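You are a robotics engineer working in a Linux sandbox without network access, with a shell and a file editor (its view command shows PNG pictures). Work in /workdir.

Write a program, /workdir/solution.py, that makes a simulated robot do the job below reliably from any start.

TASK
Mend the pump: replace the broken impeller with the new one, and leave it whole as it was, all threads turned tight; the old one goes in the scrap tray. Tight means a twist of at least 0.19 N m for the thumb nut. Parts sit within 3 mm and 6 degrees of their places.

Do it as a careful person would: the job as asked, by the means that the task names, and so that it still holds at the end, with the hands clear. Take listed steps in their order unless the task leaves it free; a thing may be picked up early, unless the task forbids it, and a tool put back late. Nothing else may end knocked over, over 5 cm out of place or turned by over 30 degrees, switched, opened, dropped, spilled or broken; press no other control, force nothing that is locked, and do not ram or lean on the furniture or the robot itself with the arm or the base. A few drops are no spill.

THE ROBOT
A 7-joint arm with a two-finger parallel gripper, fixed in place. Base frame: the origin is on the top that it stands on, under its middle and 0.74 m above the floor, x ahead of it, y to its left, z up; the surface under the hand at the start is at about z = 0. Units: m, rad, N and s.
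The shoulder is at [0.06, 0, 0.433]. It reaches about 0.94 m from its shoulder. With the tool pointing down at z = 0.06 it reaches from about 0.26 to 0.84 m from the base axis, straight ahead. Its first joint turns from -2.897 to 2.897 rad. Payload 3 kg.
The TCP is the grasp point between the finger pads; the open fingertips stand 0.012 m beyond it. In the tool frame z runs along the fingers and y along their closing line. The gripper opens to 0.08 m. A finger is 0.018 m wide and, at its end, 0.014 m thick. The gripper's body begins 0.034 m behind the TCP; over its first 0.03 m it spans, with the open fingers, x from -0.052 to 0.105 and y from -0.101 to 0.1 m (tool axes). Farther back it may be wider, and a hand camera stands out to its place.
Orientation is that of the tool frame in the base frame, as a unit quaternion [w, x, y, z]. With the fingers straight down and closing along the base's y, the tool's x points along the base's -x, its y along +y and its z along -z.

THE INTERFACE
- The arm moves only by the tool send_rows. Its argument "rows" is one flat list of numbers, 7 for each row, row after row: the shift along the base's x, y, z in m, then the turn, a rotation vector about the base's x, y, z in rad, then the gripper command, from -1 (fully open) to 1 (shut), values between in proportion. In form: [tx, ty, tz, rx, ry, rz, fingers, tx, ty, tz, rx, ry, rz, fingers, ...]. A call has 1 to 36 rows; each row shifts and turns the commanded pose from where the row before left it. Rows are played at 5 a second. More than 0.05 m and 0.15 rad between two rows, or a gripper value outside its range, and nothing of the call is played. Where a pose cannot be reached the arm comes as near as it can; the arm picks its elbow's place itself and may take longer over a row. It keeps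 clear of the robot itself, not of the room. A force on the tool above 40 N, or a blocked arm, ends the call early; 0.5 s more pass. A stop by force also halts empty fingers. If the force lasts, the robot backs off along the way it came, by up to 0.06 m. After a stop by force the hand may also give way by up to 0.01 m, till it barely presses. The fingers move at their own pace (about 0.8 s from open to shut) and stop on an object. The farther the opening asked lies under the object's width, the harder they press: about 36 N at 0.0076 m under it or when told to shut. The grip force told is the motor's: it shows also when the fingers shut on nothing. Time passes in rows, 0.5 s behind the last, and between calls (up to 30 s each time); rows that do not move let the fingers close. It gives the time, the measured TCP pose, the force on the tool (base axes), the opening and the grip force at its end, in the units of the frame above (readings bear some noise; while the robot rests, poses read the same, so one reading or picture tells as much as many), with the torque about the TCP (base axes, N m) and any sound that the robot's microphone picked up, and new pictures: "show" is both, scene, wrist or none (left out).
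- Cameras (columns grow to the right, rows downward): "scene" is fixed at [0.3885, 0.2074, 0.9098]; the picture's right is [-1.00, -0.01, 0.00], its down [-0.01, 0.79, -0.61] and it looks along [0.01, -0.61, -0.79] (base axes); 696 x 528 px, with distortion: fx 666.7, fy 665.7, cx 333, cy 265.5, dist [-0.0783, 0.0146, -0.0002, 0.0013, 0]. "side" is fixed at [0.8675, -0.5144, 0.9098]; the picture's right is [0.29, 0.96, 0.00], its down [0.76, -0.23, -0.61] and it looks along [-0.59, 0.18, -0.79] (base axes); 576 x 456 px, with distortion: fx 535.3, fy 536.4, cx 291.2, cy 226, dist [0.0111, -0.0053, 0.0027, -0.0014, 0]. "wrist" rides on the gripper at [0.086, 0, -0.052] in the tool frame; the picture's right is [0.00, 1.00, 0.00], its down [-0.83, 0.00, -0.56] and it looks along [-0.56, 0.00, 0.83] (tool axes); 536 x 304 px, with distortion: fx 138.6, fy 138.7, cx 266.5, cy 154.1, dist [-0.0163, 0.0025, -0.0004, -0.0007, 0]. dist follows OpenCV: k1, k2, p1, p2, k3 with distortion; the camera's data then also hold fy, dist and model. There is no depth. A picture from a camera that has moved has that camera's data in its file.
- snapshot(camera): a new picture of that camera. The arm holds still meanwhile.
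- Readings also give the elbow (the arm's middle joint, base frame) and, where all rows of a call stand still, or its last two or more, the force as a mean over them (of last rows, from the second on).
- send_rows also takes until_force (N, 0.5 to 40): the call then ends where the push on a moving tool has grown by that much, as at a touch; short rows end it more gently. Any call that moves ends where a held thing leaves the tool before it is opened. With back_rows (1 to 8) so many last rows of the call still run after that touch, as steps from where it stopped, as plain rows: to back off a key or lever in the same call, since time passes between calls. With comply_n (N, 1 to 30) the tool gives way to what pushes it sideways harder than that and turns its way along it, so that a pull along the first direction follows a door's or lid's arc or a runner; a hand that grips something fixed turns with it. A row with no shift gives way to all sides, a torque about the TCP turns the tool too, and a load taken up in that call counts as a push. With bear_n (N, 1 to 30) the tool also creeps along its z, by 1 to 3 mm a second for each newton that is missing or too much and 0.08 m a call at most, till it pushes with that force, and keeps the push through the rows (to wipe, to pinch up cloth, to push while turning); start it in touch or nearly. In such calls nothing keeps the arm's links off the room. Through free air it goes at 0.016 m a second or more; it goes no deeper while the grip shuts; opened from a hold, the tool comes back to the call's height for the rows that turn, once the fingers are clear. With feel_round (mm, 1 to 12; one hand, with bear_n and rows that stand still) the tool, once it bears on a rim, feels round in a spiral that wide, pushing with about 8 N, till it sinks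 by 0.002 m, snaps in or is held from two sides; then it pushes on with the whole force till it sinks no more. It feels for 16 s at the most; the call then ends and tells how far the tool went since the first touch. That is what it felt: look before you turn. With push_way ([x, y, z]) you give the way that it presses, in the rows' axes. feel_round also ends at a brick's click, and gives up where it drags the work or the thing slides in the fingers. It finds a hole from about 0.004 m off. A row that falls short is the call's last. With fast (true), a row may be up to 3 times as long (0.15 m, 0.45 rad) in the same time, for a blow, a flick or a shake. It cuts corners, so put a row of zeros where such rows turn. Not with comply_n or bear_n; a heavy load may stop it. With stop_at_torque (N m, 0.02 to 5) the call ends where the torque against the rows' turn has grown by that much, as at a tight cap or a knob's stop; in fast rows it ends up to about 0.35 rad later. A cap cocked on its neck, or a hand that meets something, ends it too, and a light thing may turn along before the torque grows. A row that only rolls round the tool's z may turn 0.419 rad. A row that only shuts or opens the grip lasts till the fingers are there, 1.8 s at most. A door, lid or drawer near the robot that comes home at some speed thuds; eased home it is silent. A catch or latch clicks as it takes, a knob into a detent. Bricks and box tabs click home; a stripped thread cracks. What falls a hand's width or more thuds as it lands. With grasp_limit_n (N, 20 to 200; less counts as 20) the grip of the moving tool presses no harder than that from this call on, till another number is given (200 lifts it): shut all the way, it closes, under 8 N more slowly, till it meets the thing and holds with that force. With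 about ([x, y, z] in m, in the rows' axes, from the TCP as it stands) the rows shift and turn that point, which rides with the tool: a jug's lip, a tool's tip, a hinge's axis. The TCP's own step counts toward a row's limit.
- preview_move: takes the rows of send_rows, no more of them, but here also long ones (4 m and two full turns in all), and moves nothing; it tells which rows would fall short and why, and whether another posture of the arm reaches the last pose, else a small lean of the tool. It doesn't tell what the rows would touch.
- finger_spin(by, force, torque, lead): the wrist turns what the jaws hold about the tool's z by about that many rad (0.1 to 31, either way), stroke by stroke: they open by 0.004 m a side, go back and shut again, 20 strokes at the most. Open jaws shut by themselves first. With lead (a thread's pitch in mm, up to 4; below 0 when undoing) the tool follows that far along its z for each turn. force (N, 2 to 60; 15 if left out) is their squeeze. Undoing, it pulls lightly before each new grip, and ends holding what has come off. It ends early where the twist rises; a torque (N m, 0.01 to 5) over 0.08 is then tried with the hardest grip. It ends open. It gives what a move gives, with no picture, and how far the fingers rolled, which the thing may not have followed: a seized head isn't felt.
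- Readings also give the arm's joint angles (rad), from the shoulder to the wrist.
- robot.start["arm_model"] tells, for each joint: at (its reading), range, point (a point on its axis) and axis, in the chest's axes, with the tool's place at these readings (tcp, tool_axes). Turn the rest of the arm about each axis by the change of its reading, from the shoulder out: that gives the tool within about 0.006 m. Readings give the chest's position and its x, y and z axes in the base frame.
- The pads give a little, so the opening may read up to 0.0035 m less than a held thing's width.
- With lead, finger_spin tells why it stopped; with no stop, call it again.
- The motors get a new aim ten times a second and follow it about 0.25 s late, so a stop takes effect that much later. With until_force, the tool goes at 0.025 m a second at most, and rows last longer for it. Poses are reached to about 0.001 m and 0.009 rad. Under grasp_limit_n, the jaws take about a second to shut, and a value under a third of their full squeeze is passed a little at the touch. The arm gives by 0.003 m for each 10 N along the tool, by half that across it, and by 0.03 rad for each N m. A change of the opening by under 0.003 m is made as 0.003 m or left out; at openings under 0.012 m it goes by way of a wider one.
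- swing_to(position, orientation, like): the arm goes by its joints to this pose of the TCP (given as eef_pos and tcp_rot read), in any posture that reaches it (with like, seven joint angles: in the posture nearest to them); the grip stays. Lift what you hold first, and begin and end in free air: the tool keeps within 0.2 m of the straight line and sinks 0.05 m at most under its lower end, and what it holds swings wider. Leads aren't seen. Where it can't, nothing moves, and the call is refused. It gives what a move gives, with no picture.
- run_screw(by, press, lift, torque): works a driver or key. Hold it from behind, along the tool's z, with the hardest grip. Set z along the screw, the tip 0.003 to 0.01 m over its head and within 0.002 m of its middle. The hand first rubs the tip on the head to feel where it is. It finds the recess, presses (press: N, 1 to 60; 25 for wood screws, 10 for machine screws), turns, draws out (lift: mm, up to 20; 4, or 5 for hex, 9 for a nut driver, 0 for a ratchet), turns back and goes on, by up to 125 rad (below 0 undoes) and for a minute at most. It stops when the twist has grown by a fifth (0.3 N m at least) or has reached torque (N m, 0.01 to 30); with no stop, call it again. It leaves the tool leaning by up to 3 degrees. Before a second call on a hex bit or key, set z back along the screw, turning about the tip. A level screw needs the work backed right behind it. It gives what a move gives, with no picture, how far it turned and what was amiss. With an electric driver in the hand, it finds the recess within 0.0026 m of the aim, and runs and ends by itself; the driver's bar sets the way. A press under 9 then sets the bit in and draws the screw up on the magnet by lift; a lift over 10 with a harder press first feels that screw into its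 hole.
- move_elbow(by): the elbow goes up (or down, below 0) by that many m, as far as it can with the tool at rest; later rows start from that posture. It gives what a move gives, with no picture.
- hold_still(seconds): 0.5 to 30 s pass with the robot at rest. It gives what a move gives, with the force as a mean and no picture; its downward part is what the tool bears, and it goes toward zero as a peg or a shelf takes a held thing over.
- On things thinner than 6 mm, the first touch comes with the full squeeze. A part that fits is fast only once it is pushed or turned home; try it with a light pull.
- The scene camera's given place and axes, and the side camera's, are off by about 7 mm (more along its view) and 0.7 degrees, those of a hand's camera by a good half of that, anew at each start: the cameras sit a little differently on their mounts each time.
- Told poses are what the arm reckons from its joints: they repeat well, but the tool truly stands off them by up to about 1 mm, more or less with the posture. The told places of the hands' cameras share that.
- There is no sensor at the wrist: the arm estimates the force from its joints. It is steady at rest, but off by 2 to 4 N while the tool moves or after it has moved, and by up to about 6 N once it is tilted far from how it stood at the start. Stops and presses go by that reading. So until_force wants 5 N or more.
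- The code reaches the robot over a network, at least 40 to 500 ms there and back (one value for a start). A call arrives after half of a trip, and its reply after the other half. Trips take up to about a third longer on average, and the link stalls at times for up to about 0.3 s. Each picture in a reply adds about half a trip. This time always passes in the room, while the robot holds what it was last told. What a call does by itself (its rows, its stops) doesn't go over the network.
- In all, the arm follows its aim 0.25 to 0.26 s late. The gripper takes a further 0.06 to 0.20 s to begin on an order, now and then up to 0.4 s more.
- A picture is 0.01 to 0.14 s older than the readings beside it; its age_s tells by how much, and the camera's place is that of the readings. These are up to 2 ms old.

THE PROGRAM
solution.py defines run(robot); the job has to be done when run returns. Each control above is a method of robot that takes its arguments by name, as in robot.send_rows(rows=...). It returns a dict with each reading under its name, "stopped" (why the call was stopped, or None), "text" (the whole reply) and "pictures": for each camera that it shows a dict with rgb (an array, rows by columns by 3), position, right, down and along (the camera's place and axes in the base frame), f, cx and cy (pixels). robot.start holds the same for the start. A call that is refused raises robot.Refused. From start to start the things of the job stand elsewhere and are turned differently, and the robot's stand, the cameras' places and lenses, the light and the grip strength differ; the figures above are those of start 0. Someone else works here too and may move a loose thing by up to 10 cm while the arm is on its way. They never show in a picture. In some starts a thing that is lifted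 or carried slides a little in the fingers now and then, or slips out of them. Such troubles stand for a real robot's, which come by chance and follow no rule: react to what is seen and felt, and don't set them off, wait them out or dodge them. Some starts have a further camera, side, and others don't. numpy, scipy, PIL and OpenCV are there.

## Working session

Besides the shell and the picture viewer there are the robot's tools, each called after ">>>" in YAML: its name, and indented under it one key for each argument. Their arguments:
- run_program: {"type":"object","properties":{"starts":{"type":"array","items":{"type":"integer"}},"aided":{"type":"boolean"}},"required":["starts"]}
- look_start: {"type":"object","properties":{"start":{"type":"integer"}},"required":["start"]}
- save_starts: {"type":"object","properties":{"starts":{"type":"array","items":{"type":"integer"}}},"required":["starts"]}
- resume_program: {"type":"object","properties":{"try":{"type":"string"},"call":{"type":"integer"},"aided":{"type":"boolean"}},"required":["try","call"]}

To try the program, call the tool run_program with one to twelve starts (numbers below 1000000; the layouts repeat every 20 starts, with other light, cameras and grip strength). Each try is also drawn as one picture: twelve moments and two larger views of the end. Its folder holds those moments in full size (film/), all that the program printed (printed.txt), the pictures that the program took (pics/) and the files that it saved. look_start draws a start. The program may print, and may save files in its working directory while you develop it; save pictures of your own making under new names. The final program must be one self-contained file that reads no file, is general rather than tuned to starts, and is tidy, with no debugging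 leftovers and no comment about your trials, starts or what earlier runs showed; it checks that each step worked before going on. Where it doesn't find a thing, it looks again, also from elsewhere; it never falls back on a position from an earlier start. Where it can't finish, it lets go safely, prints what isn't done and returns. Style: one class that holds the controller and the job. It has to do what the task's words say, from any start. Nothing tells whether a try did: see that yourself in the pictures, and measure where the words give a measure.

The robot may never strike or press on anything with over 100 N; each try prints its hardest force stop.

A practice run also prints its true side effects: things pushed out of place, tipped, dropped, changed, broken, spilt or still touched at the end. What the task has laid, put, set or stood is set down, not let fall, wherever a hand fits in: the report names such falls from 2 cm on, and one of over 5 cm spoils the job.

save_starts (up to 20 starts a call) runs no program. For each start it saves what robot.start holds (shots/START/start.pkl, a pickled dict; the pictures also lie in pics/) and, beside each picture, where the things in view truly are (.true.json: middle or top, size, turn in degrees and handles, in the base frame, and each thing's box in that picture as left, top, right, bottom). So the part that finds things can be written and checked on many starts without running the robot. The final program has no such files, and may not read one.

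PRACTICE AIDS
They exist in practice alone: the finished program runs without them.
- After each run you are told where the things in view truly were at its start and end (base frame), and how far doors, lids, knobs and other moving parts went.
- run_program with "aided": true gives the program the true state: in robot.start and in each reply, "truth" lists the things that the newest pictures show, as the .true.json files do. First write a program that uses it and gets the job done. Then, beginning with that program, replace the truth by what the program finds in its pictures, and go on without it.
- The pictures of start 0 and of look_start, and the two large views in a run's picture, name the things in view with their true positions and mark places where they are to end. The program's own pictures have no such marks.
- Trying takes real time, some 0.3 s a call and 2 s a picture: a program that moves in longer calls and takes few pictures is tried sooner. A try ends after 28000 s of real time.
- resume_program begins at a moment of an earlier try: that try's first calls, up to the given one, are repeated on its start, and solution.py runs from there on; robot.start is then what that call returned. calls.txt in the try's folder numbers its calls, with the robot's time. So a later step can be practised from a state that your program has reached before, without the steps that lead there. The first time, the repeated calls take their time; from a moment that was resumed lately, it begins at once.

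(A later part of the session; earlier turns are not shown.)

>>> run_program:
  starts: [14]
  aided: true

```text
start 14: the program ran to its end; ended at 32 s after 22 calls; force stops 0; side effects: none; picture: runs/002_start14/film.png
truly, at the start (base frame, m): new impeller middle [0.296, -0.018, 0.013], turned 46.0 degrees; pump housing middle [0.45, -0.146, 0.09], turned 180.0 degrees; thumb nut middle [0.504, -0.16, 0.091], turned 180.0 degrees; thumb nut middle [0.396, -0.16, 0.091], turned 180.0 degrees; scrap top [0.255, -0.196, 0.004], turned 134.0 degrees; leaflet middle [0.394, -0.487, 0.133], turned 163.0 degrees; scrap tray middle [0.255, -0.196, 0.013], turned 134.0 degrees
truly, at the end (base frame, m): new impeller middle [0.296, -0.018, 0.013], turned 46.0 degrees; pump housing middle [0.45, -0.146, 0.09], turned 180.0 degrees; thumb nut middle [0.504, -0.16, 0.091], turned 180.0 degrees; thumb nut middle [0.396, -0.16, 0.091], turned 180.0 degrees; scrap top [0.255, -0.196, 0.004], turned 134.0 degrees; scrap tray middle [0.255, -0.196, 0.013], turned 134.0 degrees
 0.0502]
tcp_rot: [-0.002, -0.002, 1.0, 0.0]
wrist_force: [-0.1, 0.3, 0.5]
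wrist_torque: [-0.12, -0.03, 0.08]
finger_gap: 0.0801
finger_force: 0.1
joint angles: [-1.963, -0.803, 2.464, 2.77, 2.105, 0.553, -1.515]
elbow: [0.2118, 0.2319, 0.606]
joints allow a turn about the tool's z of: [4.014, -2.793]
chest position: [0.0, -0.0002, 0.4331]
chest axes: [[1.0, 0.0, 0.0], [0.0, 1.0, 0.0], [0.0, 0.0, 1.0]]
  err [0.0003 0.0002 0.0002]
== go
time_s: 26.2
eef_pos: [0.2955, -0.0183, 0.0199]
tcp_rot: [0.003, 0.003, 1.0, 0.0]
wrist_force: [1.9, -1.2, -0.4]
wrist_torque: [-0.13, 0.18, 0.2]
finger_gap: 0.0801
finger_force: 0.0
joint angles: [-1.995, -0.922, 2.525, 2.707, 2.211, 0.606, -1.555]
elbow: [0.2239, 0.2471, 0.5701]
joints allow a turn about the tool's z of: [4.014, -2.793]
chest position: [0.0, -0.0002, 0.4331]
chest axes: [[1.0, 0.0, 0.0], [0.0, 1.0, 0.0], [0.0, 0.0, 1.0]]
  err [-0.0005 -0.0003 -0.0001]
== go
time_s: 27.6
eef_pos: [0.3568, -0.0183, 0.0197]
tcp_rot: [-0.003, -0.002, 1.0, -0.001]
wrist_force: [-0.5, -0.8, 0.7]
wrist_torque: [0.13, -0.04, -0.03]
finger_gap: 0.0801
finger_force: 0.0
joint angles: [-2.066, -0.932, 2.485, 2.583, 1.984, 0.569, -1.414]
elbow: [0.2441, 0.2332, 0.569]
joints allow a turn about the tool's z of: [3.665, -2.618]
chest position: [0.0, -0.0002, 0.4331]
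chest axes: [[1.0, 0.0, 0.0], [0.0, 1.0, 0.0], [0.0, 0.0, 1.0]]
  err [ 0.0008 -0.0003 -0.0003]
== go
time_s: 28.8
eef_pos: [0.3816, -0.0179, 0.0205]
tcp_rot: [0.002, 0.004, 1.0, 0.0]
wrist_force: [0.5, -1.0, -1.0]
wrist_torque: [-0.14, 0.18, 0.18]
finger_gap: 0.0801
finger_force: 0.1
joint angles: [-2.08, -0.946, 2.464, 2.534, 1.927, 0.571, -1.358]
elbow: [0.248, 0.2309, 0.5661]
joints allow a turn about the tool's z of: [3.665, -2.618]
chest position: [0.0, -0.0002, 0.4331]
chest axes: [[1.0, 0.0, 0.0], [0.0, 1.0, 0.0], [0.0, 0.0, 1.0]]
  err [-0.0004  0.0001  0.0005]
== go
time_s: 31.9
eef_pos: [0.3156, -0.0181, 0.1985]
tcp_rot: [0.0, 0.0, 1.0, 0.003]
wrist_force: [-0.6, -1.6, -1.8]
wrist_torque: [0.13, 0.11, 0.09]
finger_gap: 0.0801
finger_force: 0.0
joint angles: [-1.084, -1.107, 1.58, 3.033, 1.529, 1.115, -0.963]
elbow: [0.0001, 0.289, 0.5743]
out of reach, approached as far as the arm can: row 6 (row 6: joint 4 at its end (1 is at the shoulder); short by 0.021 m and 0.0 rad)
joints allow a turn about the tool's z of: [2.967, -2.618]
chest position: [0.0, -0.0002, 0.4331]
chest axes: [[1.0, 0.0, 0.0], [0.0, 1.0, 0.0], [0.0, 0.0, 1.0]]
  err [ 0.0196 -0.0001 -0.0515]
```

```bash
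cd /workdir; ls -R runs/002_start14 | head -60; head -60 runs/002_start14/printed.txt | cut -c1-400; cat runs/002_start14/calls.txt | cut -c1-200 | head
```

```text
runs/002_start14:
calls.txt
film
film.png
log.pkl
pics
printed.txt
solution.py

runs/002_start14/film:
00_0s.png
01_6s.png
02_6s.png
03_13s.png
04_13s.png
05_20s.png
06_20s.png
07_25s.png
08_25s.png
09_32s.png
10_32s.png
11_32s.png

runs/002_start14/pics:
000_scene.json
000_scene.png
000_side.json
000_side.png
000_wrist.json
000_wrist.png
002_wrist.json
002_wrist.png
005_wrist.json
005_wrist.png
009_wrist.json
009_wrist.png
013_wrist.json
013_wrist.png
019_wrist.json
019_wrist.png
021_wrist.json
021_wrist.png
023_wrist.json
023_wrist.png
025_wrist.json
025_wrist.png
/workdir/runs/002_start14 True
[{'name': 'new impeller', 'centre': [0.296, -0.018, 0.013], 'size': [0.04, 0.04, 0.025], 'yaw': 46.0, 'tilt': 0, 'foot_top_z': [0.0, 0.025]}, {'name': 'pump housing', 'centre': [0.45, -0.146, 0.09], 'size': [0.132, 0.086, 0.06], 'yaw': 180.0, 'tilt': 0, 'foot_top_z': [0.06, 0.12]}, {'name': 'thumb nut', 'centre': [0.504, -0.16, 0.091], 'size': [0.026, 0.026, 0.05], 'yaw': 180.0, 'tilt': 0, 'foot_t
== go
time_s: 2.2
eef_pos: [0.4496, -0.1607, 0.2509]
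tcp_rot: [0.0, 0.0, 1.0, 0.0]
wrist_force: [1.5, -0.4, 0.5]
wrist_torque: [0.02, 0.12, 0.11]
finger_gap: 0.0801
finger_force: 0.1
joint angles: [-0.531, -0.031, 0.14, 2.658, 0.009, 0.515, -0.396]
elbow: [0.128, -0.0261, 0.7512]
joints allow a turn about the tool's z of: [2.443, -3.142]
chest position: [0.0, -0.0002, 0.4331]
chest axes: [[1.0, 0.0, 0.0], [0.0, 1.0, 0.0], [0.0, 0.0, 1.0]]
  err [-0.0004 -0.0007  0.0009]
dict_keys(['stopped', 'text', 'taken', 'truth', 'pictures']) taken
== go
time_s: 3.5
eef_pos: [0.4499, -0.1594, 0.199]
tcp_rot: [-0.001, 0.0, 1.0, 0.0]
wrist_force: [1.0, -1.5, 0.9]
wrist_torque: [0.11, 0.16, 0.1]
finger_gap: 0.0801
finger_force: 0.0
joint angles: [-0.524, 0.126, 0.127, 2.656, -0.047, 0.363, -0.354]
elbow: [0.1699, -0.0509, 0.736]
joints allow a turn about the tool's z of: [2.443, -4.014]
chest position: [0.0, -0.0002, 0.4331]
chest axes: [[1.0, 0.0, 0.0], [0.0, 1.0, 0.0], [0.0, 0.0, 1.0]]
  err [-0.0001  0.0006 -0.001 ]
== go
time_s: 4.7
eef_pos: [0.4502, -0.1603, 0.1501]
tcp_rot: [-0.001, 0.0, 1.0, 0.0]
wrist_force: [0.5, -2.8, -0.6]
wrist_torque: [0.2, -0.06, 0.04]
finger_gap: 0.0801
finger_force: 0.1
joint angles: [-0.497, 0.286, 0.086, 2.63, -0.108, 0.229, -0.311]
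elbow: [0.211, -0.0739, 0.713]
joints allow a turn about the tool's z of: [3.316, -4.014]
chest position: [0.0, -0.0002, 0.4331]
chest axes: [[1.0, 0.0, 0.0], [0.0, 1.0, 0.0], [0.0, 0.0, 1.0]]
  err [ 0.0002 -0.0003  0.0001]
== go
time_s: 6.0
eef_pos: [0.4496, -0.1596, 0.2003]
tcp_rot: [0.002, -0.001, 1.0, 0.0]
wrist_force: [2.1, -1.4, -1.2]
wrist_torque: [0.08, 0.13, 0.01]
finger_gap: 0.0801
finger_force: 0.0
joint angles: [-0.525, 0.12, 0.129, 2.662, -0.042, 0.358, -0.361]
elbow: [0.1681, -0.0511, 0.7369]
joints allow a turn about the tool's z of: [2.443, -4.014]
chest position: [0.0, -0.0002, 0.4331]
chest axes: [[1.0, 0.0, 0.0], [0.0, 1.0, 0.0], [0.0, 0.0, 1.0]]
  err [-0.0004  0.0004  0.0003]
== go
1 2.2 s send_rows
2 2.4 s snapshot
3 3.5 s send_rows
4 4.7 s send_rows
5 4.8 s snapshot
6 6.0 s send_rows
7 9.8 s send_rows
8 10.0 s snapshot
9 13.2 s send_rows
10 16.3 s send_rows
```

```bash
cd /workdir; python3 -c "
import pickle,cv2,numpy as np
L=pickle.load(open('runs/002_start14/log.pkl','rb'))
ims=[cv2.resize(l['pic']['rgb'][60:290,140:400],None,fx=3,fy=3,interpolation=cv2.INTER_CUBIC) for l in L]
cv2.imwrite('v/a.png',np.vstack([np.hstack(ims[0:2]),np.hstack(ims[2:4])])[...,::-1])
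ims=[cv2.resize(l['pic']['rgb'][20:250,140:400],None,fx=3,fy=3,interpolation=cv2.INTER_CUBIC) for l in L]
cv2.imwrite('v/b.png',np.vstack([np.hstack(ims[4:6]),np.hstack(ims[6:8])])[...,::-1])
for l in L: print(l['p'],l['q'],l['pic']['position'],l['pic']['along'],l['pic']['age_s'])
"; grep -E "joint angles|eef_pos|^==" runs/002_start14/printed.txt | paste - - - | cut -c1-150
```

```text
[ 0.4496 -0.1607  0.2509] [0.0, 0.0, 1.0, 0.0] [ 0.3632 -0.1614  0.3025] [ 0.5618 -0.0017 -0.8273] 0.087
[ 0.4502 -0.1603  0.1501] [-0.001, 0.0, 1.0, 0.0] [ 0.3636 -0.1609  0.2019] [ 0.5612 -0.001  -0.8276] 0.093
[ 0.4501 -0.16    0.1497] [-0.001, 0.707, 0.707, -0.001] [ 0.4501 -0.0741  0.2013] [-0.0034 -0.5638 -0.8259] 0.108
[ 0.4505 -0.1609  0.1506] [0.0, -0.706, 0.708, 0.0] [ 0.4497 -0.2476  0.202 ] [ 0.0029  0.5617 -0.8273] 0.11
[ 0.2963 -0.0178  0.0502] [-0.002, -0.002, 1.0, 0.0] [ 0.2099 -0.0186  0.1023] [ 5.597e-01 -3.000e-04 -8.287e-01] 0.092
[ 0.2955 -0.0183  0.0199] [0.003, 0.003, 1.0, 0.0] [ 0.2088 -0.0185  0.0712] [ 0.5664 -0.005  -0.8241] 0.089
[ 0.3568 -0.0183  0.0197] [-0.003, -0.002, 1.0, -0.001] [ 0.2704 -0.0192  0.0718] [ 5.583e-01 -8.000e-04 -8.295e-01] 0.089
[ 0.3816 -0.0179  0.0205] [0.002, 0.004, 1.0, 0.0] [ 0.2948 -0.0179  0.0717] [ 0.5658 -0.0047 -0.8245] 0.085
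== go	eef_pos: [0.4496, -0.1607, 0.2509]	joint angles: [-0.531, -0.031, 0.14, 2.658, 0.009, 0.515, -0.396]
== go	eef_pos: [0.4499, -0.1594, 0.199]	joint angles: [-0.524, 0.126, 0.127, 2.656, -0.047, 0.363, -0.354]
== go	eef_pos: [0.4502, -0.1603, 0.1501]	joint angles: [-0.497, 0.286, 0.086, 2.63, -0.108, 0.229, -0.311]
== go	eef_pos: [0.4496, -0.1596, 0.2003]	joint angles: [-0.525, 0.12, 0.129, 2.662, -0.042, 0.358, -0.361]
== go	eef_pos: [0.4501, -0.16, 0.1497]	joint angles: [-0.23, 0.29, -0.127, 2.628, 0.15, 0.23, 1.072]
== go	eef_pos: [0.4499, -0.1593, 0.1996]	joint angles: [-0.496, 0.122, 0.101, 2.656, -0.04, 0.367, -0.363]
== go	eef_pos: [0.4505, -0.1609, 0.1506]	joint angles: [-0.784, 0.305, 0.314, 2.618, -0.384, 0.251, -1.677]
== go	eef_pos: [0.4495, -0.1589, 0.2504]	joint angles: [-0.663, -0.033, 0.278, 2.662, 0.028, 0.51, -0.403]
== go	eef_pos: [0.2959, -0.0182, 0.1495]	joint angles: [-1.74, -0.216, 2.098, 3.016, 1.475, 0.188, -1.11]
== go	eef_pos: [0.2963, -0.0178, 0.0502]	joint angles: [-1.963, -0.803, 2.464, 2.77, 2.105, 0.553, -1.515]
== go	eef_pos: [0.2955, -0.0183, 0.0199]	joint angles: [-1.995, -0.922, 2.525, 2.707, 2.211, 0.606, -1.555]
== go	eef_pos: [0.3568, -0.0183, 0.0197]	joint angles: [-2.066, -0.932, 2.485, 2.583, 1.984, 0.569, -1.414]
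== go	eef_pos: [0.3816, -0.0179, 0.0205]	joint angles: [-2.08, -0.946, 2.464, 2.534, 1.927, 0.571, -1.358]
== go	eef_pos: [0.3156, -0.0181, 0.1985]	joint angles: [-1.084, -1.107, 1.58, 3.033, 1.529, 1.115, -0.963]
```

View /workdir/v/a.png

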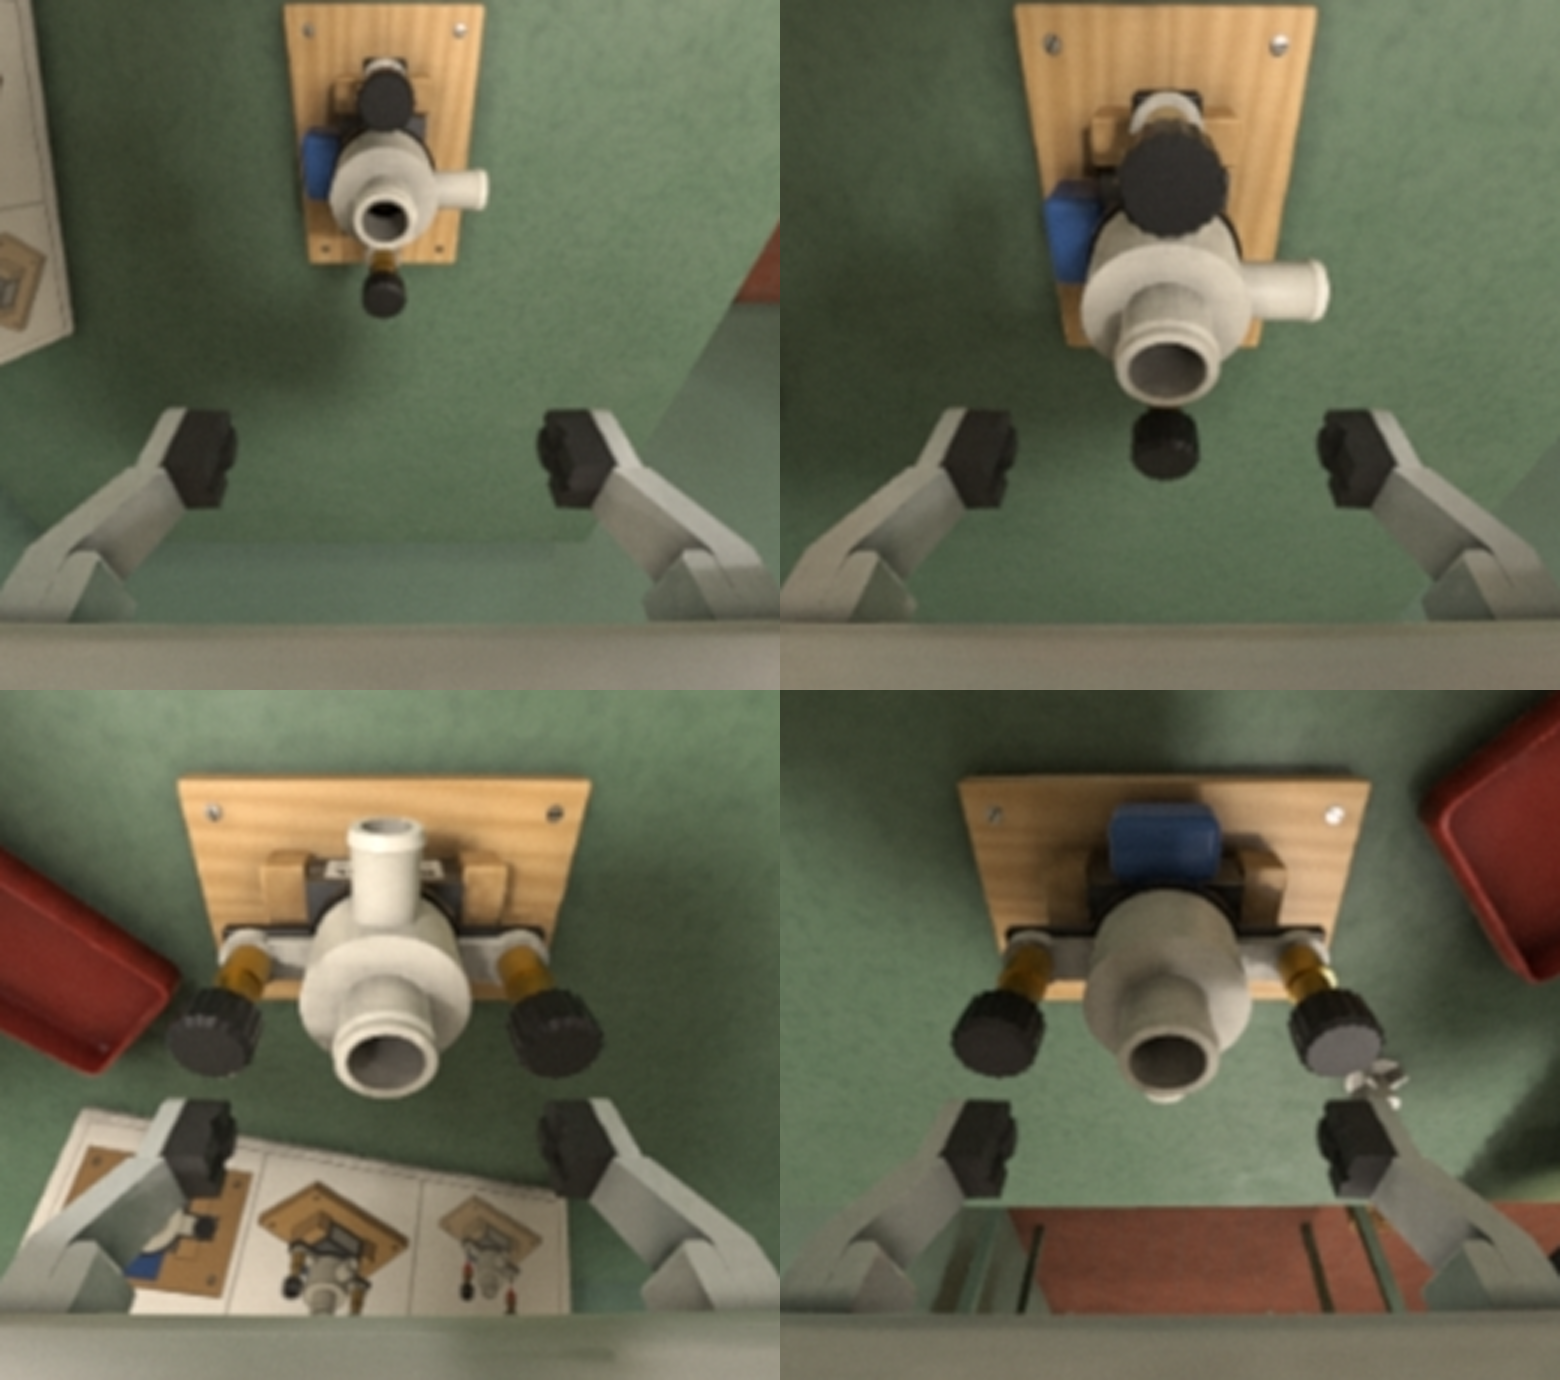

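View /workdir/v/b.png

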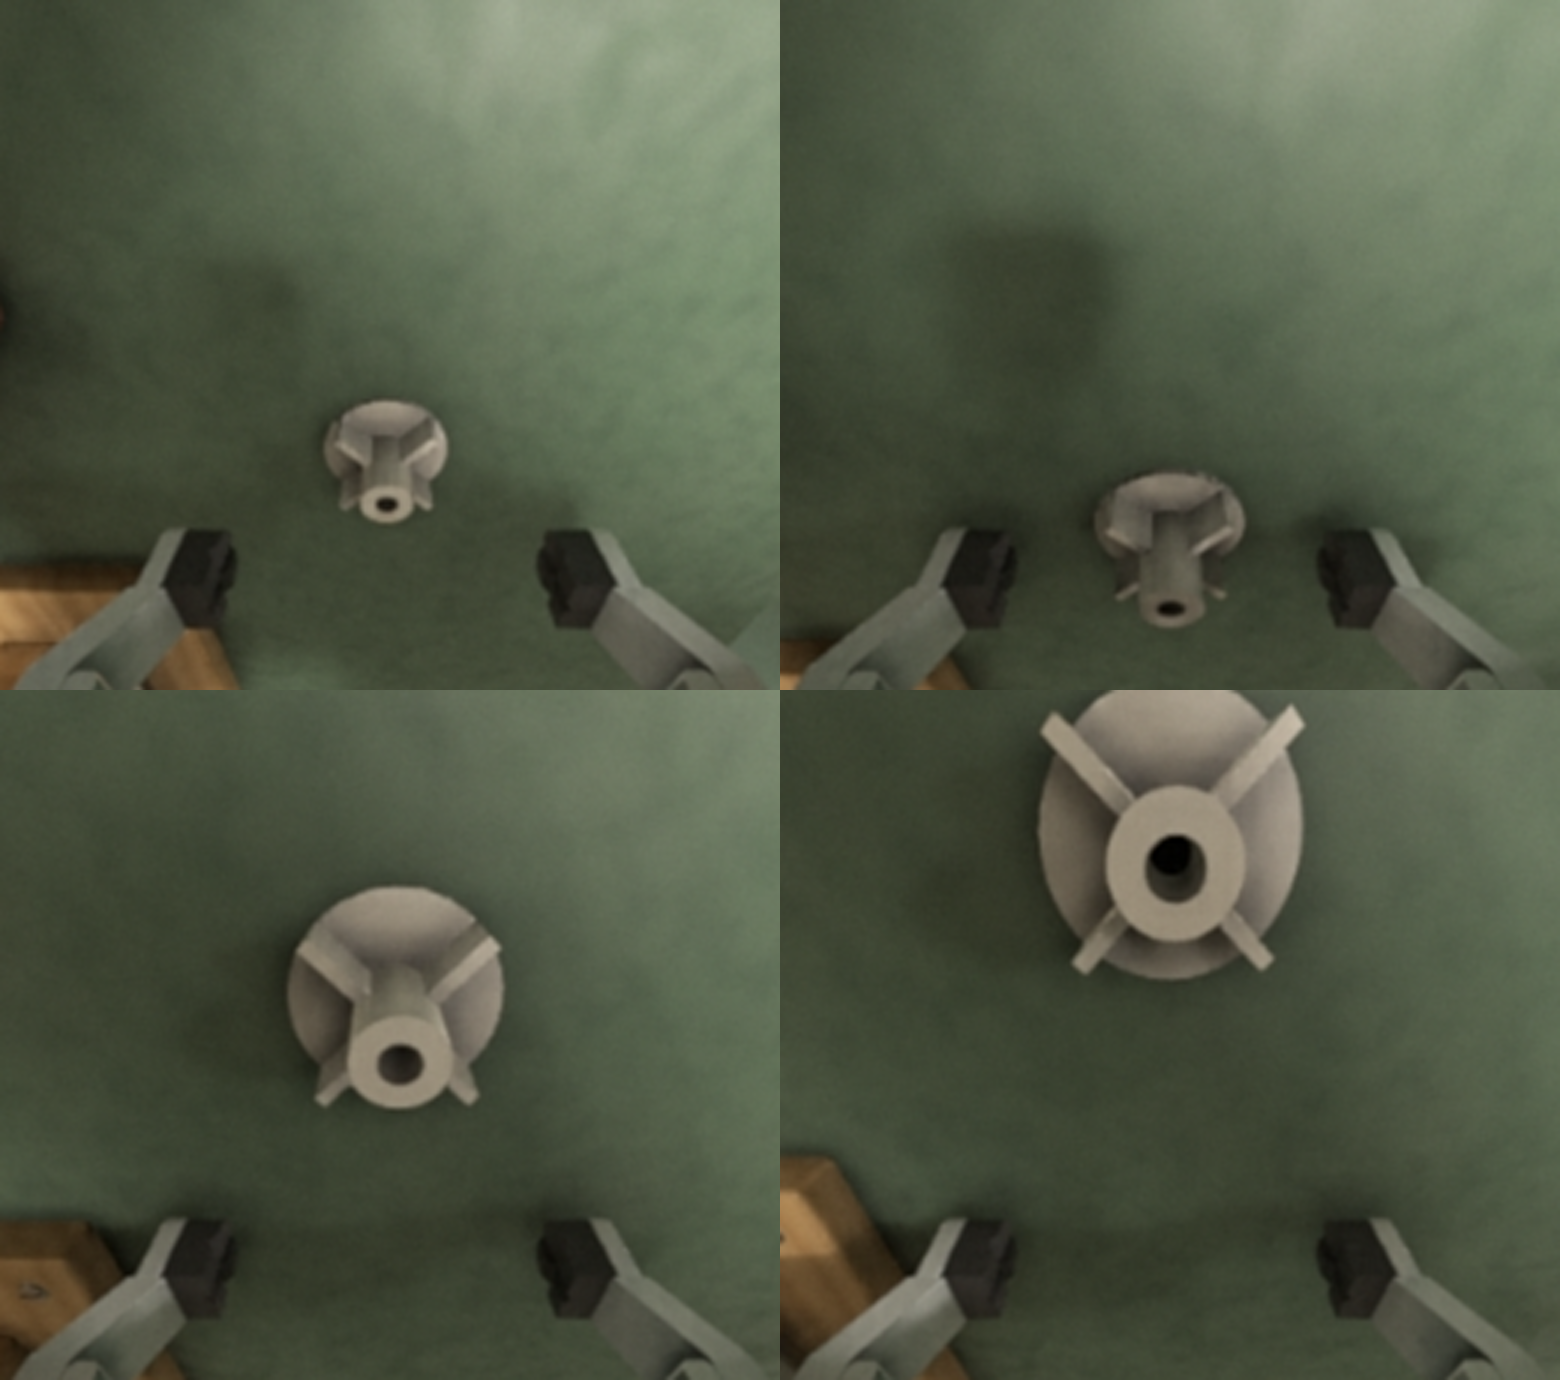

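```bash
cd /workdir; cat > base.py <<'EOF'
import numpy as np, pickle, os
from scipy.spatial.transform import Rotation as Rot

def rot_of(q): return Rot.from_quat([q[1],q[2],q[3],q[0]])
def down(yaw, tilt=0.0):
    "tool pointing down; tool x at angle yaw; tilt about tool y"
    c,s=np.cos(yaw),np.sin(yaw)
    return Rot.from_matrix(np.array([[c,s,0],[s,-c,0],[0,0,-1]]))*Rot.from_rotvec([0,tilt,0])
def G(w): return float(np.clip(1-w/0.04,-1,1))
SKIP=('time_s','eef_pos','tcp_rot','wrist_','finger_','joint ang','elbow','chest','joints allow')
class Arm:
    def __init__(s,robot,g=-1.0):
        s.r=robot; s.last=robot.start; s.g=g; s.log=[]
    @property
    def p(s): return np.array(s.last['eef_pos'])
    @property
    def R(s): return rot_of(s.last['tcp_rot'])
    def note(s,tag,r):
        s.last=r if 'eef_pos' in r else s.last
        M=s.R.as_matrix()
        print(f"{tag} t={r['time_s']} p={r['eef_pos']} yaw={np.degrees(np.arctan2(M[1,0],M[0,0])):.1f} z={M[:2,2].round(3)} F={r['wrist_force']} T={r['wrist_torque']} gap={r['finger_gap']} gf={r['finger_force']}", '|'.join(l for l in r['text'].split('\n') if not l.startswith(SKIP)))
        return r
    def truth(s,r=None,names=None):
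        r=r or s.last
        for t in r['truth']:
            if 'centre' in t and (names is None or any(n in t['name'] for n in names)): print('     ',t['name'],t['centre'],t['yaw'],t['tilt'],t['foot_top_z'])
    def go(s,p,R=None,g=None,step=0.04,tag='go',hold=0,**kw):
        if g is not None: s.g=g
        d=np.array(p)-s.p
        w=(R*s.R.inv()).as_rotvec() if R is not None else np.zeros(3)
        n=int(max(1,np.ceil(np.linalg.norm(d)/step),np.ceil(np.linalg.norm(w)/0.14)))
        rows=[float(x) for x in list(d/n)+list(w/n)+[s.g]]*n+[0,0,0,0,0,0,s.g]*hold
        r=s.note(tag,s.r.send_rows(rows=rows,**kw))
        return r
    def grip(s,g,**kw):
        s.g=g
        return s.note('grip',s.r.send_rows(rows=[0,0,0,0,0,0,g],**kw))
    def snap(s,cam,tag=''):
        r=s.r.snapshot(camera=cam)
        s.log.append(dict(tag=tag,cam=cam,pic=r['pictures'][cam],p=s.p,q=s.last['tcp_rot'],truth=r.get('truth'),gap=s.last['finger_gap']))
        pickle.dump(s.log,open('log.pkl','wb'))
        return r
EOF
cat base.py > solution.py; cat >> solution.py <<'EOF'
def run(robot):
    a=Arm(robot)
    T=robot.start['truth']
    nuts=[np.array(t['centre']) for t in T if t['name']=='thumb nut']
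    n=nuts[0]
    a.go([n[0],n[1],0.2],down(np.pi),g=G(0.038))
    a.go([n[0],n[1],0.135],down(np.pi))
    a.go([n[0],n[1],0.114],down(np.pi),until_force=8)
    a.snap('wrist')
    a.grip(1,grasp_limit_n=20)
    a.snap('wrist')
    a.grip(G(0.036),grasp_limit_n=200)
    for k in range(3):
        r=a.note('spin',robot.finger_spin(by=-6.28,force=30,torque=0.6,lead=-1.25))
        a.truth(a.snap('scene'),['nut'])
        a.snap('wrist')
EOF
```

```text
(no output)
```

>>> run_program:
  starts: [14]
  aided: true

```text
start 14: the program ran to its end; ended at 100 s after 16 calls; force stops 0; side effects: none; picture: runs/003_start14/film.png
truly, at the start (base frame, m): new impeller middle [0.296, -0.018, 0.013], turned 46.0 degrees; pump housing middle [0.45, -0.146, 0.09], turned 180.0 degrees; thumb nut middle [0.504, -0.16, 0.091], turned 180.0 degrees; thumb nut middle [0.396, -0.16, 0.091], turned 180.0 degrees; scrap top [0.255, -0.196, 0.004], turned 134.0 degrees; leaflet middle [0.394, -0.487, 0.133], turned 163.0 degrees; scrap tray middle [0.255, -0.196, 0.013], turned 134.0 degrees
truly, at the end (base frame, m): new impeller middle [0.296, -0.018, 0.013], turned 46.0 degrees; pump housing middle [0.45, -0.146, 0.09], turned 180.0 degrees; thumb nut middle [0.504, -0.16, 0.094], turned -179.0 degrees; thumb nut middle [0.396, -0.16, 0.091], turned 180.0 degrees; scrap top [0.255, -0.196, 0.004], turned 134.0 degrees; scrap tray middle [0.255, -0.196, 0.013], turned 134.0 degrees; leaflet middle [0.394, -0.487, 0.133], turned 163.0 degrees
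go t=2.0 p=[0.5031, -0.159, 0.1997] yaw=180.0 z=[-0.002  0.   ] F=[0.9, -1.7, 1.0] T=[0.12, 0.01, 0.2] gap=0.0385 gf=0.1 
go t=3.0 p=[0.5048, -0.1607, 0.1361] yaw=180.0 z=[0. 0.] F=[0.1, -0.9, 0.1] T=[0.1, 0.01, 0.15] gap=0.0385 gf=0.0 
go t=4.6 p=[0.5043, -0.16, 0.1134] yaw=180.0 z=[0. 0.] F=[1.4, -2.1, -0.8] T=[0.07, 0.08, 0.09] gap=0.0385 gf=0.0 
grip t=6.6 p=[0.5043, -0.1599, 0.1134] yaw=180.0 z=[0. 0.] F=[1.5, -2.1, -0.5] T=[0.13, 0.14, 0.09] gap=0.0253 gf=21.3 mean force: [1.44, -2.11, -0.66]
grip t=8.0 p=[0.5043, -0.1599, 0.1134] yaw=180.0 z=[0. 0.] F=[1.5, -2.6, -0.6] T=[0.13, 0.14, 0.08] gap=0.0363 gf=0.0 mean force: [1.48, -2.59, -0.55]
spin t=32.8 p=[0.5034, -0.16, 0.1145] yaw=0.3 z=[0.002 0.   ] F=[2.3, -0.9, 0.0] T=[-0.2, 0.35, 0.17] gap=0.0392 gf=0.0 mean force: [2.27, -0.85, 0.06]|fingers rolled: -6.283|strokes: 3
      thumb nut [0.504, -0.16, 0.092] 180.0 0 [0.067, 0.117]
      thumb nut [0.396, -0.16, 0.091] 180.0 0 [0.066, 0.116]
spin t=66.4 p=[0.5035, -0.16, 0.1148] yaw=0.5 z=[-0.002 -0.   ] F=[-0.2, -0.6, -1.8] T=[0.04, -0.16, 0.01] gap=0.0392 gf=0.0 mean force: [-0.21, -0.6, -1.76]|fingers rolled: -6.283|strokes: 3
      thumb nut [0.504, -0.16, 0.093] -180.0 0 [0.068, 0.118]
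      thumb nut [0.396, -0.16, 0.091] 180.0 0 [0.066, 0.116]
spin t=99.2 p=[0.5036, -0.1597, 0.1154] yaw=0.7 z=[ 0.    -0.004] F=[1.4, -0.7, -0.7] T=[-0.05, 0.31, 0.07] gap=0.0392 gf=0.1 mean force: [1.38, -0.83, -0.71]|fingers rolled: -6.283|strokes: 3
      thumb nut [0.504, -0.16, 0.094] -179.0 0 [0.069, 0.119]
      thumb nut [0.396, -0.16, 0.091] 180.0 0 [0.066, 0.116]
```

```bash
cd /workdir; cat base.py > solution.py; cat >> solution.py <<'EOF'
def run(robot):
    a=Arm(robot,G(0.039))
    print(robot.start.keys())
    for k in range(3):
        r=a.note('spin',robot.finger_spin(by=-31,force=20,torque=0.6,lead=-1.0))
        a.truth(a.snap('scene'),['nut'])
        a.snap('wrist')
        if r['finger_force']>3: break
    print(r.keys())
    print(r['text'])
EOF
tail -4 runs/003_start14/calls.txt
```

```text
13 66.8 s snapshot
14 99.2 s finger_spin
15 99.5 s snapshot
16 99.7 s snapshot
```

>>> resume_program:
  try: "runs/003_start14"
  call: 14
  aided: true

```text
start 14: the program ran to its end; ended at 193 s after 6 calls; force stops 0; side effects: dp nut0 is still touched; picture: runs/004_start14/film.png
truly, at the start (base frame, m): new impeller middle [0.296, -0.018, 0.013], turned 46.0 degrees; pump housing middle [0.45, -0.146, 0.09], turned 180.0 degrees; thumb nut middle [0.504, -0.16, 0.091], turned 180.0 degrees; thumb nut middle [0.396, -0.16, 0.091], turned 180.0 degrees; scrap top [0.255, -0.196, 0.004], turned 134.0 degrees; leaflet middle [0.394, -0.487, 0.133], turned 163.0 degrees; scrap tray middle [0.255, -0.196, 0.013], turned 134.0 degrees
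truly, at the end (base frame, m): new impeller middle [0.296, -0.018, 0.013], turned 46.0 degrees; pump housing middle [0.45, -0.146, 0.09], turned 180.0 degrees; thumb nut middle [0.504, -0.16, 0.102], turned -149.0 degrees; thumb nut middle [0.396, -0.16, 0.091], turned 180.0 degrees; scrap top [0.255, -0.196, 0.004], turned 134.0 degrees; scrap tray middle [0.255, -0.196, 0.013], turned 134.0 degrees; leaflet middle [0.394, -0.487, 0.133], turned 163.0 degrees
dict_keys(['stopped', 'text', 'time_s', 'eef_pos', 'tcp_rot', 'wrist_force', 'mean force', 'wrist_torque', 'finger_gap', 'finger_force', 'joint angles', 'elbow', 'chest position', 'chest axes', 'fingers rolled', 'strokes', 'truth', 'pictures', 'arm_model'])
spin t=173.9 p=[0.5035, -0.1602, 0.1187] yaw=31.7 z=[0.006 0.002] F=[1.7, -1.1, -0.4] T=[0.04, 0.19, 0.02] gap=0.0394 gf=0.1 mean force: [1.67, -1.12, -0.34]|fingers rolled: -16.232|strokes: 6
      thumb nut [0.504, -0.16, 0.097] 31.0 0 [0.072, 0.122]
      thumb nut [0.396, -0.16, 0.091] 180.0 0 [0.066, 0.116]
spin t=192.5 p=[0.5036, -0.1593, 0.1242] yaw=31.7 z=[0.01  0.003] F=[0.0, -0.3, -2.5] T=[0.08, -0.11, -0.05] gap=0.0253 gf=17.0 fingers rolled: -3.142|strokes: 2|stopped: it has come off its thread and is still held
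      thumb nut [0.504, -0.16, 0.102] -149.0 1 [0.077, 0.127]
      thumb nut [0.396, -0.16, 0.091] 180.0 0 [0.066, 0.116]
dict_keys(['stopped', 'text', 'time_s', 'eef_pos', 'tcp_rot', 'wrist_force', 'wrist_torque', 'finger_gap', 'finger_force', 'joint angles', 'elbow', 'chest position', 'chest axes', 'fingers rolled', 'strokes', 'truth', 'pictures'])
time_s: 192.5
eef_pos: [0.5036, -0.1593, 0.1242]
tcp_rot: [0.0, 0.962, 0.273, 0.005]
wrist_force: [0.0, -0.3, -2.5]
wrist_torque: [0.08, -0.11, -0.05]
finger_gap: 0.0253
finger_force: 17.0
joint angles: [-1.152, 0.599, 0.663, 2.382, -0.956, 0.431, -3.365]
elbow: [0.2013, -0.1909, 0.6569]
chest position: [0.0, -0.0002, 0.4331]
chest axes: [[1.0, 0.0, 0.0], [0.0, 1.0, 0.0], [0.0, 0.0, 1.0]]
fingers rolled: -3.142
strokes: 2
stopped: it has come off its thread and is still held
```

```bash
cd /workdir; cat base.py > solution.py; cat >> solution.py <<'EOF'
import time
def run(robot):
    t0=time.time()
    a=Arm(robot,G(0.0))
    p=a.p
    a.go(p+[0,0,0.03],g=1,step=0.01)
    a.go([p[0],p[1],0.17],down(np.pi/2));a.go([p[0],p[1],0.17],down(np.pi))
    a.snap('wrist'); a.truth(a.snap('scene'),['nut'])
    a.go([0.60,-0.02,0.17],down(np.pi))
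    a.go([0.60,-0.02,0.06],down(np.pi))
    a.snap('wrist')
    a.go([0.60,-0.02,0.035],down(np.pi),until_force=5,step=0.002)
    a.snap('wrist')
    a.grip(G(0.04))
    a.truth(a.snap('wrist'),['nut'])
    a.go([0.60,-0.02,0.17],down(np.pi))
    a.go([0.396,-0.16,0.17],down(np.pi))
    a.go([0.396,-0.16,0.135],down(np.pi))
    a.go([0.396,-0.16,0.114],down(np.pi),until_force=8)
    print(time.time()-t0)
    for k in range(5):
        r=a.note('spin',robot.finger_spin(by=-31,force=20,torque=0.6,lead=-1.0))
        print(time.time()-t0)
        a.truth(a.snap('scene'),['nut'])
        if r['finger_force']>3: break
    p=a.p
    a.go(p+[0,0,0.03],g=1,step=0.01)
    a.go([p[0],p[1],0.17],down(np.pi/2));a.go([p[0],p[1],0.17],down(np.pi))
    a.go([0.52,0.02,0.17],down(np.pi))
    a.go([0.52,0.02,0.06],down(np.pi))
    a.go([0.52,0.02,0.035],down(np.pi),until_force=5,step=0.002)
    a.grip(G(0.04))
    a.go([0.52,0.02,0.17],down(np.pi))
    a.truth(a.snap('scene'),['nut'])
    a.go([0.45,-0.16,0.17],down(np.pi))
    a.snap('wrist')
EOF
tail -4 runs/004_start14/calls.txt
```

```text
17 174.4 s snapshot
18 192.5 s finger_spin
19 192.7 s snapshot
20 193.0 s snapshot
```

>>> resume_program:
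  try: "runs/004_start14"
  call: 18
  aided: true

```text
start 14: the program crashed; ended at 200 s after 9 calls; force stops 0; side effects: dp nut0 is still touched; picture: runs/005_start14/film.png
truly, at the start (base frame, m): new impeller middle [0.296, -0.018, 0.013], turned 46.0 degrees; pump housing middle [0.45, -0.146, 0.09], turned 180.0 degrees; thumb nut middle [0.504, -0.16, 0.091], turned 180.0 degrees; thumb nut middle [0.396, -0.16, 0.091], turned 180.0 degrees; scrap top [0.255, -0.196, 0.004], turned 134.0 degrees; leaflet middle [0.394, -0.487, 0.133], turned 163.0 degrees; scrap tray middle [0.255, -0.196, 0.013], turned 134.0 degrees
truly, at the end (base frame, m): new impeller middle [0.296, -0.018, 0.013], turned 46.0 degrees; pump housing middle [0.45, -0.146, 0.09], turned 180.0 degrees; thumb nut middle [0.504, -0.157, 0.14], turned -121.0 degrees; thumb nut middle [0.396, -0.16, 0.091], turned 180.0 degrees; scrap top [0.255, -0.196, 0.004], turned 134.0 degrees; scrap tray middle [0.255, -0.196, 0.013], turned 134.0 degrees; leaflet middle [0.394, -0.487, 0.133], turned 163.0 degrees
go t=193.8 p=[0.5032, -0.1597, 0.1533] yaw=31.6 z=[0.01  0.001] F=[0.7, 0.2, -1.4] T=[-0.08, 0.08, -0.04] gap=0.0249 gf=41.3 
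go t=196.1 p=[0.5037, -0.1567, 0.1621] yaw=59.9 z=[ 0.007 -0.008] F=[-1.9, -0.6, -0.9] T=[0.07, -0.05, -0.13] gap=0.0249 gf=41.0 out of reach, approached as far as the arm can: row 5 (row 5: joint 7 at its end (1 is at the shoulder); short by 0.003 m and 0.14 rad)
go t=196.9 p=[0.5037, -0.1567, 0.162] yaw=60.4 z=[ 0.007 -0.008] F=[-2.4, 0.1, -1.0] T=[0.05, -0.11, -0.16] gap=0.0249 gf=41.8 out of reach, approached as far as the arm can: row 1 (row 1: joint 7 at its end (1 is at the shoulder); short by 0.001 m and 0.14 rad)
      thumb nut [0.504, -0.157, 0.14] -121.0 1 [0.115, 0.165]
      thumb nut [0.396, -0.16, 0.091] 180.0 0 [0.066, 0.116]
go t=198.6 p=[0.5037, -0.1567, 0.162] yaw=60.4 z=[ 0.007 -0.008] F=[-2.4, 0.1, -1.0] T=[0.03, -0.13, -0.14] gap=0.0249 gf=41.2 out of reach, approached as far as the arm can: row 1 (row 1: joint 7 at its end (1 is at the shoulder); short by 0.011 m and 0.14 rad)
go t=199.4 p=[0.5037, -0.1567, 0.162] yaw=60.4 z=[ 0.007 -0.008] F=[-2.5, 0.1, -1.0] T=[0.05, -0.13, -0.18] gap=0.0249 gf=41.5 out of reach, approached as far as the arm can: row 1 (row 1: joint 7 at its end (1 is at the shoulder); short by 0.013 m and 0.14 rad)
Traceback (most recent call last):
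  File "solution.py", line 54, in run
    a.go([0.60,-0.02,0.035],down(np.pi),until_force=5,step=0.002)
    ~~~~^^^^^^^^^^^^^^^^^^^^^^^^^^^^^^^^^^^^^^^^^^^^^^^^^^^^^^^^^
  File "solution.py", line 33, in go
    r=s.note(tag,s.r.send_rows(rows=rows,**kw))
                 ~~~~~~~~~~~~~^^^^^^^^^^^^^^^^
Refused: rows must be a list of 7 to 252 entries
```

```bash
cd /workdir; cat runs/005_start14/printed.txt | cut -c1-260; tail -3 runs/005_start14/calls.txt
```

```text
go t=193.8 p=[0.5032, -0.1597, 0.1533] yaw=31.6 z=[0.01  0.001] F=[0.7, 0.2, -1.4] T=[-0.08, 0.08, -0.04] gap=0.0249 gf=41.3 
go t=196.1 p=[0.5037, -0.1567, 0.1621] yaw=59.9 z=[ 0.007 -0.008] F=[-1.9, -0.6, -0.9] T=[0.07, -0.05, -0.13] gap=0.0249 gf=41.0 out of reach, approached as far as the arm can: row 5 (row 5: joint 7 at its end (1 is at the shoulder); short by 0.003 m and 0.14 
go t=196.9 p=[0.5037, -0.1567, 0.162] yaw=60.4 z=[ 0.007 -0.008] F=[-2.4, 0.1, -1.0] T=[0.05, -0.11, -0.16] gap=0.0249 gf=41.8 out of reach, approached as far as the arm can: row 1 (row 1: joint 7 at its end (1 is at the shoulder); short by 0.001 m and 0.14 ra
      thumb nut [0.504, -0.157, 0.14] -121.0 1 [0.115, 0.165]
      thumb nut [0.396, -0.16, 0.091] 180.0 0 [0.066, 0.116]
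go t=198.6 p=[0.5037, -0.1567, 0.162] yaw=60.4 z=[ 0.007 -0.008] F=[-2.4, 0.1, -1.0] T=[0.03, -0.13, -0.14] gap=0.0249 gf=41.2 out of reach, approached as far as the arm can: row 1 (row 1: joint 7 at its end (1 is at the shoulder); short by 0.011 m and 0.14 ra
go t=199.4 p=[0.5037, -0.1567, 0.162] yaw=60.4 z=[ 0.007 -0.008] F=[-2.5, 0.1, -1.0] T=[0.05, -0.13, -0.18] gap=0.0249 gf=41.5 out of reach, approached as far as the arm can: row 1 (row 1: joint 7 at its end (1 is at the shoulder); short by 0.013 m and 0.14 ra
Traceback (most recent call last):
  File "solution.py", line 54, in run
    a.go([0.60,-0.02,0.035],down(np.pi),until_force=5,step=0.002)
    ~~~~^^^^^^^^^^^^^^^^^^^^^^^^^^^^^^^^^^^^^^^^^^^^^^^^^^^^^^^^^
  File "solution.py", line 33, in go
    r=s.note(tag,s.r.send_rows(rows=rows,**kw))
                 ~~~~~~~~~~~~~^^^^^^^^^^^^^^^^
Refused: rows must be a list of 7 to 252 entries
24 198.6 s send_rows
25 199.4 s send_rows
26 199.6 s snapshot
```

```bash
cd /workdir; python3 - <<'EOF'
s=open('base.py').read()
old=s[s.index("    def go(s"):s.index("    def grip(")]
new='''    @property
    def yaw(s):
        M=s.R.as_matrix(); y=np.arctan2(M[1,0],M[0,0])
        est=np.arctan2(s.p[1],s.p[0]-0.06)+np.pi-s.last['joint angles'][6]
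        return y+2*np.pi*np.round((est-y)/2/np.pi)
    def go(s,p,yaw=None,g=None,step=0.04,tag='go',hold=0,**kw):
        if g is not None: s.g=g
        d=np.array(p)-s.p
        y0=s.yaw
        if yaw is None: yaw=y0
        n=int(min(36-hold,max(1,np.ceil(np.linalg.norm(d)/step),np.ceil(abs(yaw-y0)/0.135))))
        rows=[]; R=s.R
        for k in range(1,n+1):
            Rk=down(y0+(yaw-y0)*k/n)
            rows+=[float(x) for x in list(d/n)+list((Rk*R.inv()).as_rotvec())+[s.g]]; R=Rk
        rows+=[0,0,0,0,0,0,s.g]*hold
        r=s.note(tag,s.r.send_rows(rows=rows,**kw))
        return r
'''
open('base.py','w').write(s.replace(old,new))
EOF
cat base.py > solution.py; cat >> solution.py <<'EOF'
import time
pi=np.pi
def run(robot):
    t0=time.time()
    a=Arm(robot,G(0.0))
    p=a.p
    a.go(p+[0,0,0.03],g=1,step=0.01)
    a.go([p[0],p[1],0.17],pi)
    a.snap('wrist'); a.truth(a.snap('scene'),['nut'])
    a.go([0.60,-0.02,0.17],pi)
    a.go([0.60,-0.02,0.06],pi)
    a.snap('wrist')
    a.go([0.60,-0.02,0.035],pi,until_force=5,step=0.002)
    a.snap('wrist')
    a.grip(G(0.04))
    a.truth(a.snap('wrist'),['nut'])
    a.go([0.60,-0.02,0.17],pi)
    a.go([0.396,-0.16,0.17],pi)
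    a.go([0.396,-0.16,0.135],pi)
    a.go([0.396,-0.16,0.114],pi,until_force=8)
    print(time.time()-t0)
    for k in range(5):
        r=a.note('spin',robot.finger_spin(by=-31,force=20,torque=0.6,lead=-1.0))
        print(time.time()-t0)
        a.truth(a.snap('scene'),['nut'])
        if r['finger_force']>3: break
    p=a.p
    a.go(p+[0,0,0.03],g=1,step=0.01)
    a.go([p[0],p[1],0.17],pi)
    a.go([0.52,0.02,0.17],pi)
    a.go([0.52,0.02,0.06],pi)
    a.go([0.52,0.02,0.035],pi,until_force=5,step=0.002)
    a.grip(G(0.04))
    a.go([0.52,0.02,0.17],pi)
    a.truth(a.snap('scene'),['nut'])
    a.go([0.45,-0.16,0.17],pi)
    a.snap('wrist')
EOF
```

```text
(no output)
```

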